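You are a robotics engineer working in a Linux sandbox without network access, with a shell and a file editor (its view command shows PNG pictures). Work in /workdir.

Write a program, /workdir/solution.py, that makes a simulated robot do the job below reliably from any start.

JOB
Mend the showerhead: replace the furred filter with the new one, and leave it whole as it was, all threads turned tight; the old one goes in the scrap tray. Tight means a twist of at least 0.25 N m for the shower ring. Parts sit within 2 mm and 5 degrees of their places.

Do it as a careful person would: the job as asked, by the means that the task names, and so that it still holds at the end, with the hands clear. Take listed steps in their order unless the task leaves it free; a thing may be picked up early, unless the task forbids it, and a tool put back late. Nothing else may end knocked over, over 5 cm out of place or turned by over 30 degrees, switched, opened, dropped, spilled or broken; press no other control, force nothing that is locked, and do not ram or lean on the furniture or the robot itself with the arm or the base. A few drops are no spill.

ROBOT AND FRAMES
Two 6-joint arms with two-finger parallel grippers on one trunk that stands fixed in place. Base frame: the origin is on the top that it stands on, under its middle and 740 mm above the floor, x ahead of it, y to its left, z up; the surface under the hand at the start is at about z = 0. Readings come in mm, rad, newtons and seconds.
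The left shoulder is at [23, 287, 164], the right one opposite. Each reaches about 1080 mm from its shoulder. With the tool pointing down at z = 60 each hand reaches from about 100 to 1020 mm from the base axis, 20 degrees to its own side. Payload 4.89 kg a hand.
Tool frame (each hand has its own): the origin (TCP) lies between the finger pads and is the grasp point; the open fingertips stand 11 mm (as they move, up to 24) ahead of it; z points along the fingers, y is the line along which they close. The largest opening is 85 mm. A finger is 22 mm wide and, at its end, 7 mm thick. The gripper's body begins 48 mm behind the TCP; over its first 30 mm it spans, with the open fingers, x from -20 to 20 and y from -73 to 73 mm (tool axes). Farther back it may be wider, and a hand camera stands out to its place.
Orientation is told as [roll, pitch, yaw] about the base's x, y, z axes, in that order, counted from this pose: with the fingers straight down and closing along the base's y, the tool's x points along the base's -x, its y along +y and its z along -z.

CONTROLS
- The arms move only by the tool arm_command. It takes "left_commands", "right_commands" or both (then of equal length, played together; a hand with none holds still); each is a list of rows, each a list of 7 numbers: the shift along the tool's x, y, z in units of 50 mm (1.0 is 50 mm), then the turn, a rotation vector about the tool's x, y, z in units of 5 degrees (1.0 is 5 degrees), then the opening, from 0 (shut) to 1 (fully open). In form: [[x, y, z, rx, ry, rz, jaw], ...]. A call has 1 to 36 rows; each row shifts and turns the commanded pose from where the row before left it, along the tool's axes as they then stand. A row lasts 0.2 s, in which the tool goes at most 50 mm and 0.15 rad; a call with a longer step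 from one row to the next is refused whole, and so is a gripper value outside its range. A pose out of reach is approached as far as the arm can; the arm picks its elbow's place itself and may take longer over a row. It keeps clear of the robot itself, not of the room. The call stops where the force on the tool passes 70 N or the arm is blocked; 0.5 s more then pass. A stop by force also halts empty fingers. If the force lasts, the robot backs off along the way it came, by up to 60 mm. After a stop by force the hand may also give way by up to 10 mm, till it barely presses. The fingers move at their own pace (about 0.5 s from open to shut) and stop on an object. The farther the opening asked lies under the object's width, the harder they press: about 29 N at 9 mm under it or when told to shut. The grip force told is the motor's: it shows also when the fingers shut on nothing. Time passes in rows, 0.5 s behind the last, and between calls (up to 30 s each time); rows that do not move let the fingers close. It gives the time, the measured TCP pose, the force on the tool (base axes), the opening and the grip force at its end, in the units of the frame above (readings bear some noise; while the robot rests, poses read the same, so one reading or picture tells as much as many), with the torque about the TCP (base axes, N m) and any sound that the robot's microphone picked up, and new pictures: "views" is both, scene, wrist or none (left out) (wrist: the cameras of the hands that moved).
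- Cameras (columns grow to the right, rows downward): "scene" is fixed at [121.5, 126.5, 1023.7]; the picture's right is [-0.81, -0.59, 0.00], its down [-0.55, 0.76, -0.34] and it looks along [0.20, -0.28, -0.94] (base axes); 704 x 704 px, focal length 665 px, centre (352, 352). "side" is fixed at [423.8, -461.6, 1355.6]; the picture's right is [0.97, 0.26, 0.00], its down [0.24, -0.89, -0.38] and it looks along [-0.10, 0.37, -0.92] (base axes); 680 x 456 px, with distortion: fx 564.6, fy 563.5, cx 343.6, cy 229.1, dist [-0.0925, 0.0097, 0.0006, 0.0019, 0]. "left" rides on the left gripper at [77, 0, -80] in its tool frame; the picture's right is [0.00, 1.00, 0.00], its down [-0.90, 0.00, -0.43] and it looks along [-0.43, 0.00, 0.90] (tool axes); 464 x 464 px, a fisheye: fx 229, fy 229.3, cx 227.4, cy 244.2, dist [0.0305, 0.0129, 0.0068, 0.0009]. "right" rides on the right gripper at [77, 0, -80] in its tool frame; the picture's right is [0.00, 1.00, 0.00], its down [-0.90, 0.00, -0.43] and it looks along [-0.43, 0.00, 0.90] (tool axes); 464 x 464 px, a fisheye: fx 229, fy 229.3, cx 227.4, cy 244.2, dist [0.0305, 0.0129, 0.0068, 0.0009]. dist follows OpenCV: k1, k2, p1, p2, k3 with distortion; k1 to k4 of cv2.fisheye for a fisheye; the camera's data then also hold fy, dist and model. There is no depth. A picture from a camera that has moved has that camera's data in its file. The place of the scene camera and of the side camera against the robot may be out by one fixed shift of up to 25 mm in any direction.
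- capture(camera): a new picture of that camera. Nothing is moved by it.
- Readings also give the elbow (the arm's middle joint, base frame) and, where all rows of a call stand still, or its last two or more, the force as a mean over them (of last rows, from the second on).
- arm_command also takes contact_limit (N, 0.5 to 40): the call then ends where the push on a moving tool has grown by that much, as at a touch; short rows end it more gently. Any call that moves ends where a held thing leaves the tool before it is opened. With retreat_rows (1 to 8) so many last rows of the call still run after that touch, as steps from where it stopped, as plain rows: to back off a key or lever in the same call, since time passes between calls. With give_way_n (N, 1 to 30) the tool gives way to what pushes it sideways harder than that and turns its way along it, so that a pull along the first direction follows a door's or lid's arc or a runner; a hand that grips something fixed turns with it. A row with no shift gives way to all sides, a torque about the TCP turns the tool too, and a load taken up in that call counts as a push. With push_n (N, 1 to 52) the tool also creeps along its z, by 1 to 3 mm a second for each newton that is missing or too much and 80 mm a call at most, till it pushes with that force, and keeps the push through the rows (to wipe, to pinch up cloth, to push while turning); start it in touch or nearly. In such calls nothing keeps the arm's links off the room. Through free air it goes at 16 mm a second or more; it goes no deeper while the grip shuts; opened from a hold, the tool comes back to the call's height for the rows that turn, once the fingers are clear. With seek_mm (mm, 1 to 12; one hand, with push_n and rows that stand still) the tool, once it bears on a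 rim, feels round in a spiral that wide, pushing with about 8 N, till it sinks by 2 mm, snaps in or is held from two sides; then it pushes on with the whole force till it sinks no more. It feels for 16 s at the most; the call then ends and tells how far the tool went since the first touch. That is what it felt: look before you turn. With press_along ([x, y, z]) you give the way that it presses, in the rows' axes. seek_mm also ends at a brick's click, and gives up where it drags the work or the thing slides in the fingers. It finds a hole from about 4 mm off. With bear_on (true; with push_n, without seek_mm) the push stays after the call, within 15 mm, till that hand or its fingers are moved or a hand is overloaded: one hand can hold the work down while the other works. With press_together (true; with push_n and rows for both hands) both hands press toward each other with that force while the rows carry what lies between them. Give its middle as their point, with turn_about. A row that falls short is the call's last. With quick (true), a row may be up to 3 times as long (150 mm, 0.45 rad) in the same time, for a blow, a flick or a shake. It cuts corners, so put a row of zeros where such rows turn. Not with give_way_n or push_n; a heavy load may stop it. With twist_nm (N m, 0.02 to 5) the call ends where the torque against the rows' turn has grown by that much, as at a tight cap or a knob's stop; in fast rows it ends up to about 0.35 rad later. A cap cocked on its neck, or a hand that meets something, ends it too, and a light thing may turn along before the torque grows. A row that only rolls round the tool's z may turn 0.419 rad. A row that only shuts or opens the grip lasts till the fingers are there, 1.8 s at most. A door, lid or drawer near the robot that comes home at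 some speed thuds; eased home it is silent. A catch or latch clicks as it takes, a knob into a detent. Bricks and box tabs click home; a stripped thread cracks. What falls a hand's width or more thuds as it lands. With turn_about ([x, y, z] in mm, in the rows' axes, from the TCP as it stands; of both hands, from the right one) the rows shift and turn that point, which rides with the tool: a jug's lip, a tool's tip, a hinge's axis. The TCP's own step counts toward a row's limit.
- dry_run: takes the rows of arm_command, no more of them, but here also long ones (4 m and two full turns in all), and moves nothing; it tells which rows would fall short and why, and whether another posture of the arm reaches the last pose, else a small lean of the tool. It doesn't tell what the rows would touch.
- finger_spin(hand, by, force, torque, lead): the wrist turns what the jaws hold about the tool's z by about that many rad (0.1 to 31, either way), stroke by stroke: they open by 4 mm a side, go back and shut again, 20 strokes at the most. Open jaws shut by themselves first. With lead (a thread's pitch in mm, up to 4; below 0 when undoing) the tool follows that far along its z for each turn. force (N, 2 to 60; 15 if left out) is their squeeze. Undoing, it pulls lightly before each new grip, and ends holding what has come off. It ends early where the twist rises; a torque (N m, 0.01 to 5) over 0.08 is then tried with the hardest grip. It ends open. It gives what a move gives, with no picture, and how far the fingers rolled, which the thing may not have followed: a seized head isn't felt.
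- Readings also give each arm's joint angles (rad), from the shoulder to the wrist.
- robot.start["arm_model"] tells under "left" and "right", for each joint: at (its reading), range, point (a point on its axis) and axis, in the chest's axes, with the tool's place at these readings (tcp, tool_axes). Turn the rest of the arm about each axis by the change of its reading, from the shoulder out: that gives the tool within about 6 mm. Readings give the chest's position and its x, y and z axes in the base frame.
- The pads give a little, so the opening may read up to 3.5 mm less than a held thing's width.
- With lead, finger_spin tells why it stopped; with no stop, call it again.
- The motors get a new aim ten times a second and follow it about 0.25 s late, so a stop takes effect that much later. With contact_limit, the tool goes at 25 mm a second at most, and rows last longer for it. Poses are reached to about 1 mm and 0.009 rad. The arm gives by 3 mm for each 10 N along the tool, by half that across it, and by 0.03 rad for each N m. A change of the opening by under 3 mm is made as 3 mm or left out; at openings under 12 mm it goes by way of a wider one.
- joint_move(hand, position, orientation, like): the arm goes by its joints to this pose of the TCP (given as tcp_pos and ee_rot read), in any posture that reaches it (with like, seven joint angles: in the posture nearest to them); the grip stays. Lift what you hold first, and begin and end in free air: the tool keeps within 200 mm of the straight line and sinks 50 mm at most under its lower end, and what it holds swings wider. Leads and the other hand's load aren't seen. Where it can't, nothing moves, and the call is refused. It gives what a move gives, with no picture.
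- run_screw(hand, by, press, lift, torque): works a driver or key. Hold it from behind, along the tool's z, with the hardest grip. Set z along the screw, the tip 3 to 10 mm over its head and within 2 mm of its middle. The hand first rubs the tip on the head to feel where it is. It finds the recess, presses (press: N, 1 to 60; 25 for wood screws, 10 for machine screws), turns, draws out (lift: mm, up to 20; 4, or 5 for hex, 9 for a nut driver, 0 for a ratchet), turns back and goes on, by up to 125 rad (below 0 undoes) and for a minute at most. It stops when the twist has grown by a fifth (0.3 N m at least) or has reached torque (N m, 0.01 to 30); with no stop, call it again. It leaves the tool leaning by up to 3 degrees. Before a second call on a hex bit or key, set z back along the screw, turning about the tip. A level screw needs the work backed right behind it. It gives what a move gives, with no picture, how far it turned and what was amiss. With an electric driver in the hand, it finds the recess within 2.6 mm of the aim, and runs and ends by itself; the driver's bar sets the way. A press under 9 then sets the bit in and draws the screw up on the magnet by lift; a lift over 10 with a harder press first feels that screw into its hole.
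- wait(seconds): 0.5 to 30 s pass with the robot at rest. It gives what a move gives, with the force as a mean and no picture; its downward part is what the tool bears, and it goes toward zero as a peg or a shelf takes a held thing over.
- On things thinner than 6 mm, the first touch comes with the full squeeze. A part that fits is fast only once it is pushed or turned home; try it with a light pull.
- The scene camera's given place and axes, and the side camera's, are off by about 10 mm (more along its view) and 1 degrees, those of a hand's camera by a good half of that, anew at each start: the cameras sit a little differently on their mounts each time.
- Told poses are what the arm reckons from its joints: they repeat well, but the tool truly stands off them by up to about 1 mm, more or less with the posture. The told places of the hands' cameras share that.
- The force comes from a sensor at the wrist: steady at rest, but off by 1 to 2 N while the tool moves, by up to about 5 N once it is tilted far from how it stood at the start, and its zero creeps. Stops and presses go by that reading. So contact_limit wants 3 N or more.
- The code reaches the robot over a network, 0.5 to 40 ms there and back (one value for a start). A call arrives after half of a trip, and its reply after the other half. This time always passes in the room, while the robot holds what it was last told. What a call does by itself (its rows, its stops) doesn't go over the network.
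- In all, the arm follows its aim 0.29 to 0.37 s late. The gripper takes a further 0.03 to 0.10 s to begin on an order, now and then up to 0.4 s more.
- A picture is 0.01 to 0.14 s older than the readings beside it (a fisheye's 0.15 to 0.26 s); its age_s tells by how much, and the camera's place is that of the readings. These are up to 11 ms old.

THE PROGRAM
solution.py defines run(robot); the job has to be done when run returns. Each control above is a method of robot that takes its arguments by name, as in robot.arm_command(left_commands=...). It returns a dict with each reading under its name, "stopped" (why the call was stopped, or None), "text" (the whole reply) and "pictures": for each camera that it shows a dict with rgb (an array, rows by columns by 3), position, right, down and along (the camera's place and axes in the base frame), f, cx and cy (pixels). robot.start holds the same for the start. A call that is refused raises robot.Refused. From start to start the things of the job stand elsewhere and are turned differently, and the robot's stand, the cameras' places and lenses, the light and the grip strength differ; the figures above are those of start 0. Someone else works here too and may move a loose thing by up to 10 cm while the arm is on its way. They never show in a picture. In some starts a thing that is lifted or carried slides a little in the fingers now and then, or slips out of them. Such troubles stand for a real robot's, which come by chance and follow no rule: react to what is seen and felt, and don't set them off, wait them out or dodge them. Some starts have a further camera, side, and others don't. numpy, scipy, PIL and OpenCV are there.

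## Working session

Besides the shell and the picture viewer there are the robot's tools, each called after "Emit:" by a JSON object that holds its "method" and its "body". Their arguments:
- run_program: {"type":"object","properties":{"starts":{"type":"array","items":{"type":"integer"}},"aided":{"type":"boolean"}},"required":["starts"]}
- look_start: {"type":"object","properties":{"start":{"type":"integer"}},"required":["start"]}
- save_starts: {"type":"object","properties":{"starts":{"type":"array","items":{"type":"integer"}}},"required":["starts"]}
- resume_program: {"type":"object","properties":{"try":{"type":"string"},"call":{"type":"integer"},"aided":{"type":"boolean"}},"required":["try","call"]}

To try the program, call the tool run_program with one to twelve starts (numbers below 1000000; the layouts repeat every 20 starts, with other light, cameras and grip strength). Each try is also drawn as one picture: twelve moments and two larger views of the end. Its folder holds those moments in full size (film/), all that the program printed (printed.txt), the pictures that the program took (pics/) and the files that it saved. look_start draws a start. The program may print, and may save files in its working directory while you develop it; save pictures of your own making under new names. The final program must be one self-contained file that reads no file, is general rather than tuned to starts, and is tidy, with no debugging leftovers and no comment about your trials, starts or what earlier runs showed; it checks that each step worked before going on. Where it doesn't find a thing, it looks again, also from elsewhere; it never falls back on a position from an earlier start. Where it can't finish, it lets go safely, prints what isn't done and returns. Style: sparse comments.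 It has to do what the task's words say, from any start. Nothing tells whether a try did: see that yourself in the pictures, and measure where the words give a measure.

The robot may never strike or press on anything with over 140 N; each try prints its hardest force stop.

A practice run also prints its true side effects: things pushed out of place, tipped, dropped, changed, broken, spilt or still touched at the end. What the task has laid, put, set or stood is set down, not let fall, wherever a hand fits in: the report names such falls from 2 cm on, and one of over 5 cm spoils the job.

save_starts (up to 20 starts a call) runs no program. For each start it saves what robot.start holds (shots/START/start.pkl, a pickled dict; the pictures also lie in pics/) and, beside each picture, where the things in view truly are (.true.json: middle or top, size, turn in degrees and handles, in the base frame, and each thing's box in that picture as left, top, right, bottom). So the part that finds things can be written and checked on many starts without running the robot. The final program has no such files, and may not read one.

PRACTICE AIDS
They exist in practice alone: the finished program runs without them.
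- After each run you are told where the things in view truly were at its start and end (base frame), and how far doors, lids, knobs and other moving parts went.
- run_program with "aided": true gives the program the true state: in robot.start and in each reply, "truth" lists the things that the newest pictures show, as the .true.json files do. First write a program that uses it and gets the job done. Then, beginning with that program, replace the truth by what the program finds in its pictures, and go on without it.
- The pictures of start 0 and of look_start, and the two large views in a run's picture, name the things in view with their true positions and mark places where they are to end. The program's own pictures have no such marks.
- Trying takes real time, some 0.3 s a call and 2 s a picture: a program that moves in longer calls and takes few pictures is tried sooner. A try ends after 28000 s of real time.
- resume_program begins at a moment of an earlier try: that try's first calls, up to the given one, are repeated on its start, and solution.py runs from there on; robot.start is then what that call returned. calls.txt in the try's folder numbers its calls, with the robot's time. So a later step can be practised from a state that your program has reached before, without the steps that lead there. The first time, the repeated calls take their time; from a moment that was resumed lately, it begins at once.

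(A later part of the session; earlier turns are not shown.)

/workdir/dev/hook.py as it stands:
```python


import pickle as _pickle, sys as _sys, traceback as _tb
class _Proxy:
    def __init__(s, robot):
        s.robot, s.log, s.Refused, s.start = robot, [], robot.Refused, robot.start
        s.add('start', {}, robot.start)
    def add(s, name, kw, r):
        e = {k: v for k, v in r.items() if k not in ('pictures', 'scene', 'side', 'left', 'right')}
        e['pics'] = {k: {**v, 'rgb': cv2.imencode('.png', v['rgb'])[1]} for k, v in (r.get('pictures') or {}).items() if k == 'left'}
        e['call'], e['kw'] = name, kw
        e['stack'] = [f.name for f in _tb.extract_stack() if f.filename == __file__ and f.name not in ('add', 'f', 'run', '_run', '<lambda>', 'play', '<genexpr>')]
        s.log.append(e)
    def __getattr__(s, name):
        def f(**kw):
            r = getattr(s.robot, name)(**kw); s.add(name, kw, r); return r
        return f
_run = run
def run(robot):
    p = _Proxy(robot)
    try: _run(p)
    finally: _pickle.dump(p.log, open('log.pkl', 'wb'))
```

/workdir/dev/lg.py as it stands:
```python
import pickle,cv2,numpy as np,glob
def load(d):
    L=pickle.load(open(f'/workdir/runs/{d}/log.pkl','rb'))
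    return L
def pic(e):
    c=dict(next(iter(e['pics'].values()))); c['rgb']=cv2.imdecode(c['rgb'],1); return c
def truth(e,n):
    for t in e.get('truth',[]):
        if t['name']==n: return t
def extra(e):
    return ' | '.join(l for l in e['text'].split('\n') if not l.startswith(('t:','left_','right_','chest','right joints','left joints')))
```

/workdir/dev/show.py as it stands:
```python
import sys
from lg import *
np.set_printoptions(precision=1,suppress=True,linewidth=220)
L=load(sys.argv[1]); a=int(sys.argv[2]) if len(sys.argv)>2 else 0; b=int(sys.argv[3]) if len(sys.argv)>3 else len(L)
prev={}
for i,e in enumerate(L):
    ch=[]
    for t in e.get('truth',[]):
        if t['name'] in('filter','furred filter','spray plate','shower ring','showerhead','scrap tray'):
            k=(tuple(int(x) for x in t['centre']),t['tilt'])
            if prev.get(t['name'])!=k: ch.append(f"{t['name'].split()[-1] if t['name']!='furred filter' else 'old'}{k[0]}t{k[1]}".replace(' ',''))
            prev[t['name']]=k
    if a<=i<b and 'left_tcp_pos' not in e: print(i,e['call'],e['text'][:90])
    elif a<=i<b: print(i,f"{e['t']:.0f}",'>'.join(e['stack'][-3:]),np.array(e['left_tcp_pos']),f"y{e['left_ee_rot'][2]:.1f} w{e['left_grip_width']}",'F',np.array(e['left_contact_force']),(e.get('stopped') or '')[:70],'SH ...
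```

Emit:
{"method": "run_program", "body": {"starts": [60,62,108,112], "aided": true}}

```text
start 60: the program ran to its end; ended at 942 s after 392 calls; force stops 0; side effects: none; picture: runs/025_start60/film.png
truly, at the start (base frame, mm): filter middle [233.0, -166.0, 21.0], turned 171.0 degrees; spray plate middle [300.0, -80.0, 55.0], turned -90.0 degrees; shower ring middle [300.0, -80.0, 50.0], turned -90.0 degrees; scrap top [380.0, 190.0, 16.0], turned -90.0 degrees; showerhead leaflet middle [631.0, -12.0, 133.0], turned -92.0 degrees; scrap tray middle [380.0, 190.0, 23.0], turned -90.0 degrees; blue work board middle [350.0, -50.0, 16.0], turned -90.0 degrees; showerhead middle [300.0, -4.0, 32.0], turned -90.0 degrees
truly, at the end (base frame, mm): filter middle [233.0, -166.0, 21.0], turned 171.0 degrees; spray plate middle [299.0, -79.0, 55.0], turned -89.0 degrees; shower ring middle [340.0, -178.0, 20.0], turned -143.0 degrees; scrap top [380.0, 190.0, 16.0], turned -90.0 degrees; blue work board middle [350.0, -50.0, 16.0], turned -90.0 degrees; showerhead middle [299.0, -3.0, 32.0], turned -90.0 degrees; showerhead leaflet middle [631.0, -12.0, 133.0], turned -92.0 degrees
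DROP shower az-27 o32 (82, 20, 180)
Trying again: x.
  right 179 -> 180
Trying again: the hand didn't get where it was sent.
  right 179 -> 180
Trying again: the hand didn't get where it was sent.
  right 179 -> 180
Trying again: the hand didn't get where it was sent.
Trying again: the shower ring wasn't caught.
Trying again: the hand didn't get where it was sent.
Trying again: stopped in row 6 (left hand): the held thing left the tool; the commanded pose is now the measured one.
  right 179 -> 180
Trying again: the hand didn't get where it was sent.
Stopped: the shower ring couldn't be handled. Not done: take the ring off, take the spray plate out, scrap the furred filter, fit the new filter, fit the spray plate, screw the ring on tight, slide the head back to its place.

start 62: the program ran to its end; ended at 967 s after 400 calls; force stops 0; side effects: none; picture: runs/025_start62/film.png
truly, at the start (base frame, mm): filter middle [234.0, -257.0, 21.0], turned 60.0 degrees; spray plate middle [300.0, -80.0, 55.0], turned -90.0 degrees; shower ring middle [300.0, -80.0, 50.0], turned -90.0 degrees; scrap top [380.0, 190.0, 16.0], turned -90.0 degrees; showerhead leaflet middle [638.0, -30.0, 133.0], turned -89.0 degrees; scrap tray middle [380.0, 190.0, 23.0], turned -90.0 degrees; blue work board middle [350.0, -50.0, 16.0], turned -90.0 degrees; showerhead middle [300.0, -4.0, 32.0], turned -90.0 degrees
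truly, at the end (base frame, mm): filter middle [234.0, -257.0, 21.0], turned 60.0 degrees; spray plate middle [299.0, -80.0, 55.0], turned -90.0 degrees; shower ring middle [417.0, -236.0, 20.0], turned 180.0 degrees; scrap top [380.0, 190.0, 16.0], turned -90.0 degrees; blue work board middle [350.0, -50.0, 16.0], turned -90.0 degrees; showerhead middle [300.0, -4.0, 32.0], turned -90.0 degrees; showerhead leaflet middle [638.0, -30.0, 133.0], turned -89.0 degrees; letter box door of flat 7 middle [262.0, -646.0, 267.0], turned to 0.0 degrees (shut 0.0, open 88.0); letter flap of flat 7 middle [262.0, -646.0, 300.0], turned to -0.0 degrees (shut 0.0, open 80.0)
truly, parts that move: letter box door of flat 7 turns from 0 (shut) to 88 (open) degrees: 0 at the start, 0 to 0 on the way, 0 at the end; letter flap of flat 7 turns from 0 (shut) to 80 (open) degrees: -0 at the start, -0 to -0 on the way, -0 at the end
DROP shower az-19 o43 (85, 20, 180)
Trying again: x.
  right 179 -> 180
Trying again: the hand didn't get where it was sent.
  right 180 -> 180
Trying again: the hand didn't get where it was sent.
  right 179 -> 180
Trying again: the hand didn't get where it was sent.
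  right 180 -> 180
Trying again: the hand didn't get where it was sent.
  right 179 -> 180
Trying again: the hand didn't get where it was sent.
  right 179 -> 180
Stopped: the shower ring couldn't be handled. Not done: take the ring off, take the spray plate out, scrap the furred filter, fit the new filter, fit the spray plate, screw the ring on tight, slide the head back to its place.

start 108: the program ran to its end; ended at 1079 s after 423 calls; force stops 0; side effects: none; picture: runs/025_start108/film.png
truly, at the start (base frame, mm): filter middle [182.0, -72.0, 21.0], turned -57.0 degrees; spray plate middle [250.0, -80.0, 55.0], turned -90.0 degrees; shower ring middle [250.0, -80.0, 50.0], turned -90.0 degrees; scrap top [330.0, 190.0, 16.0], turned -90.0 degrees; showerhead leaflet middle [596.0, -129.0, 133.0], turned -89.0 degrees; scrap tray middle [330.0, 190.0, 23.0], turned -90.0 degrees
truly, at the end (base frame, mm): filter middle [182.0, -72.0, 21.0], turned -57.0 degrees; spray plate middle [378.0, -261.0, 21.0], turned -34.0 degrees; shower ring middle [302.0, -191.0, 20.0], turned 9.0 degrees; furred filter middle [249.0, -80.0, 43.0], turned -90.0 degrees; scrap top [330.0, 190.0, 16.0], turned -90.0 degrees; showerhead leaflet middle [596.0, -129.0, 133.0], turned -89.0 degrees; blue work board middle [300.0, -50.0, 16.0], turned -90.0 degrees; showerhead middle [250.0, -3.0, 32.0], turned -90.0 degrees; letter box door of flat 7 middle [212.0, -646.0, 267.0], turned to 0.0 degrees (shut 0.0, open 88.0); letter flap of flat 7 middle [212.0, -646.0, 300.0], turned to -0.0 degrees (shut 0.0, open 80.0); letter box door of flat 5 middle [212.0, -646.0, 392.0], turned to 0.0 degrees (shut 0.0, open 88.0)
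truly, parts that move: letter box door of flat 7 turns from 0 (shut) to 88 (open) degrees: 0 at the start, 0 to 0 on the way, 0 at the end; letter flap of flat 7 turns from 0 (shut) to 80 (open) degrees: -0 at the start, -0 to -0 on the way, -0 at the end; letter box door of flat 5 turns from 0 (shut) to 88 (open) degrees: 0 at the start, 0 to 0 on the way, 0 at the end
DROP spray az-78 o34 (84, 24, 172)
Trying again: x.
  right 172 -> 180
Trying again: the hand didn't get where it was sent.
  right 179 -> 180
Trying again: the hand didn't get where it was sent.
  right 180 -> 180
Trying again: the hand didn't get where it was sent.
  right 180 -> 180
Trying again: the hand didn't get where it was sent.
  right 180 -> 180
Trying again: the hand didn't get where it was sent.
  right 179 -> 180
Stopped: the spray plate couldn't be handled. Not done: take the spray plate out, scrap the furred filter, fit the new filter, fit the spray plate, screw the ring on tight, slide the head back to its place.

start 112: the program ran to its end; ended at 1063 s after 540 calls; force stops 0; side effects: none; picture: runs/025_start112/film.png
truly, at the start (base frame, mm): filter middle [85.0, -137.0, 19.0], turned -96.0 degrees; spray plate middle [200.0, -30.0, 55.0], turned -90.0 degrees; shower ring middle [200.0, -30.0, 50.0], turned -90.0 degrees; scrap top [280.0, 240.0, 16.0], turned -90.0 degrees; showerhead leaflet middle [541.0, -12.0, 133.0], turned -91.0 degrees; scrap tray middle [280.0, 240.0, 23.0], turned -90.0 degrees
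truly, at the end (base frame, mm): filter middle [200.0, -31.0, 43.0], turned -100.0 degrees; spray plate middle [200.0, -30.0, 55.0], turned -92.0 degrees; shower ring middle [201.0, -30.0, 50.0], turned 116.0 degrees; furred filter middle [281.0, 239.0, 25.0], turned -91.0 degrees; scrap top [280.0, 240.0, 16.0], turned -90.0 degrees; showerhead middle [201.0, 47.0, 32.0], turned -90.0 degrees; blue work board middle [250.0, 0.0, 16.0], turned -90.0 degrees; scrap tray middle [280.0, 240.0, 23.0], turned -90.0 degrees; showerhead leaflet middle [541.0, -12.0, 133.0], turned -91.0 degrees
truly, parts that move: letter box door of flat 7 turns from 0 (shut) to 88 (open) degrees: 0 at the start, 0 to 0 on the way, 0 at the end; letter flap of flat 7 turns from 0 (shut) to 80 (open) degrees: -0 at the start, -0 to -0 on the way, -0 at the end
DROP shower az-64 o22 (99, 20, 180)
Trying again: x.
  right 180 -> 180
  right 179 -> 0
DROP furred az46 o31 (19, 61, 0)
Trying again: x.
Trying again: the fingers met something on their way to the furred filter.
Trying again: the fingers met something on their way to the furred filter.
Trying again: the fingers met something on their way to the furred filter.
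Trying again: the fingers met something on their way to the furred filter.
Trying again: the fingers met something on their way to the furred filter.
Trying again: the fingers met something on their way to the furred filter.
Trying again: the fingers met something on their way to the furred filter.
Trying again: the fingers met something on their way to the furred filter.
Trying again: the fingers met something on their way to the furred filter.
  right 40 -> 0
DROP shower az-63 o34 (39, 40, 58)
Trying again: x.
  right 58 -> 0
The showerhead is mended.
```

```bash
cd /workdir/dev; python3 - <<'EOF'
from lg import *
np.set_printoptions(precision=2,suppress=True,linewidth=220)
for r in ('025_start62','025_start108','025_start112'):
    L=load(r); n=0
    for i,e in enumerate(L):
        if 'set_right' in e.get('stack',[]) and 'left_tcp_pos' in e and (abs(e['left_ee_rot'][0])+abs(e['left_ee_rot'][1])>0.2):
            n+=1
            if n<9: print(r,i,'>'.join(e['stack'][-3:]),e['left_tcp_pos'],e['left_ee_rot'],e['left_grip_width'],e['left_contact_force'],np.array(e['left_joint angles']),extra(e)[-200:].split('|')[-1],[(t['centre'],t['tilt']) for t in e.get('truth',[]) if t['name']==('spray plate' if '108' in r else 'shower ring')])
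EOF
python3 show.py 025_start112 | grep -n "furred\|old" | head -20 | cut -c1-220
```

```text
025_start62 95 pick_askew>settle>move [418.3, -229.8, 104.9] [-0.003, -0.801, -1.568] 75.3 [0.1, 0.0, 0.0] [ 0.7   0.6   0.    1.83  3.01  0.99 -0.69]  [([418.0, -236.0, 20.0], 180)]
025_start62 96 pick_askew>descend>lower [418.2, -230.5, 35.1] [-0.005, -0.801, -1.568] 75.3 [0.4, 0.4, 0.1] [ 0.7   0.74  0.    1.83  3.16  0.99 -0.69]  [([418.0, -236.0, 20.0], 180)]
025_start62 97 pick_askew>clasp>fingers [418.1, -230.4, 35.2] [-0.005, -0.801, -1.568] 56.7 [0.2, 0.5, 0.7] [ 0.7   0.74  0.    1.83  3.15  0.99 -0.69]  [([418.0, -236.0, 20.0], 180)]
025_start62 98 set_right>set_right>rise [418.3, -230.7, 71.9] [-0.005, -0.801, -1.568] 56.7 [0.4, 0.6, -0.9] [ 0.7   0.67  0.    1.83  3.08  0.99 -0.69]  [([418.0, -236.0, 56.0], 180)]
025_start62 99 set_right>set_right>move [415.8, -232.7, 71.9] [0.005, 0.754, -1.571] 56.7 [0.9, -0.2, 0.9] [ 1.01  1.36  0.    0.07  0.76  1.95 -0.43] left hand out of reach, approached as far as the arm can: row 13 (row 13: joint 3 at its end (1 is at the shoulder); short by 2.0 mm and 0.14 rad) [([416.0, -217.0, 66.0], 91)]
025_start62 158 pick_askew>settle>move [417.1, -229.0, 105.3] [0.004, -0.798, -1.572] 75.3 [0.2, 0.3, 0.5] [ 0.7   0.6   0.    1.83  3.01  0.99 -0.69]  [([417.0, -236.0, 20.0], 180)]
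025_start62 159 pick_askew>settle>move [417.3, -230.1, 105.1] [0.002, -0.798, -1.569] 75.3 [0.3, 0.2, 0.2] [ 0.7   0.6   0.    1.83  3.01  0.99 -0.69]  [([417.0, -236.0, 20.0], 180)]
025_start62 160 pick_askew>descend>lower [417.1, -231.3, 35.9] [0.002, -0.799, -1.571] 75.3 [0.1, 0.5, 0.3] [ 0.7   0.74  0.    1.83  3.16  0.99 -0.69]  [([417.0, -236.0, 20.0], 180)]
025_start108 112 pick_askew>settle>move [377.8, -254.6, 105.2] [0.0, -0.801, -1.571] 64.4 [0.6, -0.7, -1.3] [ 0.78  0.61  0.    1.83  3.06  1.03 -0.62]  [([378.0, -263.0, 21.0], 180)]
025_start108 113 pick_askew>settle>move [378.7, -254.2, 105.0] [-0.002, -0.801, -1.571] 64.4 [-0.1, -0.3, -1.4] [ 0.78  0.61  0.    1.83  3.06  1.03 -0.62]  [([378.0, -263.0, 21.0], 180)]
025_start108 114 pick_askew>settle>move [378.2, -255.5, 104.9] [-0.001, -0.799, -1.571] 64.4 [-0.3, -0.4, -1.2] [ 0.78  0.61  0.    1.83  3.06  1.03 -0.62]  [([378.0, -263.0, 21.0], 180)]
025_start108 115 pick_askew>descend>lower [378.0, -255.7, 37.7] [-0.001, -0.801, -1.571] 64.4 [0.2, -0.4, -0.8] [ 0.78  0.74  0.    1.83  3.2   1.03 -0.61]  [([378.0, -263.0, 21.0], 180)]
025_start108 116 pick_askew>clasp>fingers [378.0, -255.7, 37.8] [-0.001, -0.801, -1.571] 48.1 [0.1, -0.3, -0.7] [ 0.78  0.74  0.    1.83  3.2   1.03 -0.61]  [([378.0, -263.0, 21.0], 180)]
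025_start108 117 set_right>set_right>rise [377.9, -255.9, 71.2] [0.0, -0.801, -1.571] 48.1 [-0.3, -0.3, -1.5] [ 0.78  0.67  0.    1.83  3.13  1.03 -0.61]  [([378.0, -264.0, 54.0], 180)]
025_start108 118 set_right>set_right>move [378.2, -258.1, 70.6] [0.0, 0.702, -1.576] 48.1 [2.1, 0.3, -0.2] [ 1.06  1.34  0.    0.1   0.8   1.9  -0.41] left hand out of reach, approached as far as the arm can: row 12 (row 12: joint 3 at its end (1 is at the shoulder); short by 1.0 mm and 0.052 rad) [([378.0, -241.0, 63.0], 94)]
025_start108 180 pick_askew>settle>move [377.2, -253.0, 105.0] [0.001, -0.799, -1.567] 64.4 [-0.1, -1.1, -1.7] [ 0.78  0.6   0.    1.83  3.06  1.04 -0.61]  [([378.0, -262.0, 21.0], 180)]
025_start112 111 pick_askew>settle>move [305.7, -175.2, 105.6] [0.002, -0.796, -1.574] 72.8 [-2.5, 1.2, -0.8] [ 0.77  0.44  0.    2.15  3.2   1.03 -0.63]  [([306.0, -181.0, 20.0], 180)]
025_start112 112 pick_askew>descend>lower [305.7, -176.0, 34.0] [0.002, -0.796, -1.572] 72.8 [-2.4, 0.9, -0.4] [ 0.77  0.62  0.    2.15  3.39  1.03 -0.63]  [([306.0, -181.0, 20.0], 180)]
025_start112 113 pick_askew>clasp>fingers [305.7, -175.8, 34.2] [0.002, -0.796, -1.572] 56.4 [-2.9, 1.5, 0.5] [ 0.77  0.62  0.    2.15  3.39  1.03 -0.63]  [([306.0, -182.0, 20.0], 180)]
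025_start112 114 set_right>set_right>rise [305.5, -175.8, 71.5] [0.002, -0.796, -1.572] 56.4 [-2.7, 1.1, -1.2] [ 0.77  0.52  0.    2.15  3.29  1.03 -0.63]  [([306.0, -182.0, 57.0], 180)]
025_start112 115 set_right>set_right>move [303.9, -181.0, 71.2] [-0.009, 1.204, -1.587] 56.4 [1.5, -0.4, -1.3] [ 1.13  1.44  0.    0.06  0.33  1.99 -0.17] left hand out of reach, approached as far as the arm can: row 16 (row 16: joint 3 at its end (1 is at the shoulder); short by 1.0 mm and 0.07 rad) [([304.0, -165.0, 73.0], 65)]
025_start112 116 set_right>set_right>lower [304.0, -180.6, 39.4] [-0.01, 1.201, -1.586] 56.4 [1.1, -0.4, -0.8] [ 1.13  1.41  0.    0.2   0.44  1.99 -0.17] stopped in row 19 (left hand): the force on the tool changed by as much as was asked; the commanded pose now lies on the row's line, as far along as the tool got [([304.0, -165.0, 41.0], 66)]
025_start112 117 set_right>release>fingers [304.0, -180.6, 39.4] [-0.01, 1.201, -1.586] 77.6 [1.3, -0.4, -0.7] [ 1.13  1.41  0.    0.2   0.44  1.99 -0.17]  [([302.0, -189.0, 20.0], 0)]
025_start112 118 set_right>release>rise [303.0, -178.9, 97.7] [-0.009, 1.199, -1.586] 77.6 [1.5, 0.0, -1.6] [ 1.13  1.42  0.    0.02  0.28  1.99 -0.18] left hand out of reach, approached as far as the arm can: row 11 (row 11: joint 3 at its end (1 is at the shoulder); short by 7.0 mm and 0.0 rad) [([302.0, -189.0, 20.0], 0)]
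159:158 377 glance>hover>look [199.4 -30.9 104.9] y0.0 w30.4 F [ 0.  -0.3 -0.2]    old(199,-29,43)t0
168:167 388 drop>carry>move [199.8 -29.7  95.8] y-0.0 w12.0 F [-0.1 -0.1 -1.1]    old(200,-29,69)t1
169:168 389 drop>carry>move [199.1 -29.9  95.5] y-0.0 w12.0 F [-0.3  0.  -0.8]    old(199,-30,68)t1
170:169 390 wrapped>drop>move [205.6 -23.1  95.3] y-0.0 w12.0 F [-0.3 -0.7 -0.6]    old(205,-23,68)t0
171:170 391 bring>wrapped>drop [247.8  19.7  95.1] y-0.0 w37.6 F [ 0.  -0.5 -0.3]    old(214,-17,61)t0
232:231 536 pick>settle>move [199.8 -29.9  93.3] y0.0 w15.6 F [ 1.2  2.3 10.5]    old(214,-17,61)t1
233:232 537 pick>descend>lower [200.1 -29.8  93.5] y0.0 w15.2 F [0.4 0.4 1.1] stopped in row 2 (left hand): the force on the tool changed by as much   old(214,-18,61)t0
234:233 538 bring>let_go>rise [198.5 -29.3 104.1] y0.0 w15.2 F [ 0.   0.3 -0.8]    old(213,-18,61)t0
241:240 544 pick>settle>move [199.6 -29.9  93.1] y-0.5 w15.2 F [-2.5  2.3  8.8]    old(214,-18,61)t0
265:264 569 bring>let_go>rise [199.3 -29.5 104.6] y-0.0 w15.2 F [ 0.  -0.3 -0.9]    old(214,-17,61)t0
274:273 577 pick>settle>move [199.4 -30.4  93.1] y-0.5 w15.6 F [-2.2  2.   8.4]    old(214,-18,61)t0
294:293 599 pick>settle>move [199.7 -30.5  89.2] y-1.1 w15.2 F [-0.2 -0.1 -0.5]    old(216,-17,61)t0
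317:316 624 pick>settle>move [200.2 -30.2  93.4] y-0.0 w15.6 F [ 1.8  1.3 10.2]    old(216,-17,61)t1
318:317 625 pick>settle>move [199.8 -30.4  93.5] y-0.0 w15.6 F [ 1.2  1.4 10.4]    old(216,-18,61)t2
319:318 626 pick>descend>lower [200.1 -29.6  93.6] y-0.0 w15.2 F [ 1.  -0.4  1.6] stopped in row 3 (left hand): the force on the tool changed by as much   old(216,-17,61)t0
348:347 677 discard>carry>move [215.7 -17.7  95.9] y-0.5 w12.0 F [-0.2  0.  -1. ]    old(216,-17,69)t0
349:348 680 discard>carry>move [313.3 219.2  95.1] y-0.5 w12.0 F [-0.2 -0.5 -0.6]    old(313,219,68)t0
351:350 682 discard>carry>move [313.4 219.1  85.5] y-0.5 w12.0 F [0.1 0.  0. ]    old(313,219,58)t0
352:351 683 discard>carry>move [281.6 238.6  85.5] y-0.5 w12.0 F [-0.1  0.  -1. ]    old(281,239,58)t1
353:352 685 discard>set_down>lower [281.6 238.8  66.6] y-0.5 w12.0 F [-0.2  0.2 -0.2]    old(281,239,39)t1
```

```bash
cd /workdir; ls dev; cat dev/build.sh; wc -l dev/p_vision.py dev/p_robot.py
```

```text
base.py
base2.py
build.sh
cal.pkl
calviews.pkl
cs.py
d1.py
drop.py
e1.py
e2.py
e3.py
e4.py
e5.py
e6.py
e7.py
e8.py
e9.py
ex.py
hd.py
hook.py
k1.py
k2.py
k3.py
kin.py
lg.py
mk.py
mkdrop.sh
mont.py
od.py
od_show.py
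odd.pkl
p_robot.py
p_robot_v5.py
p_vision.py
pics.py
prog.py
replay.py
show.py
st.py
state62.pkl
t1.py
t10.py
t11.py
t12.py
t13.py
t14.py
t15.py
t16.py
t17.py
t18.py
t19.py
t2.py
t20.py
t21.py
t22.pkl
t22.py
t23.py
t24.py
t25.py
t26.py
t3.py
t4.py
t5.py
t6.py
t7.py
t8.py
t9.py
tv.py
v1.py
v3.py
v4.py
v5.py
views.pkl
vis0.py
vs.py
#!/bin/sh
cd /workdir/dev
cat p_vision.py p_robot.py > prog.py
if [ "$1" = clean ]; then cp prog.py ../solution.py; else cat prog.py hook.py $2 > ../solution.py; fi
python3 -m py_compile ../solution.py && rm -rf ../__pycache__
  364 dev/p_vision.py
  642 dev/p_robot.py
 1006 total
```

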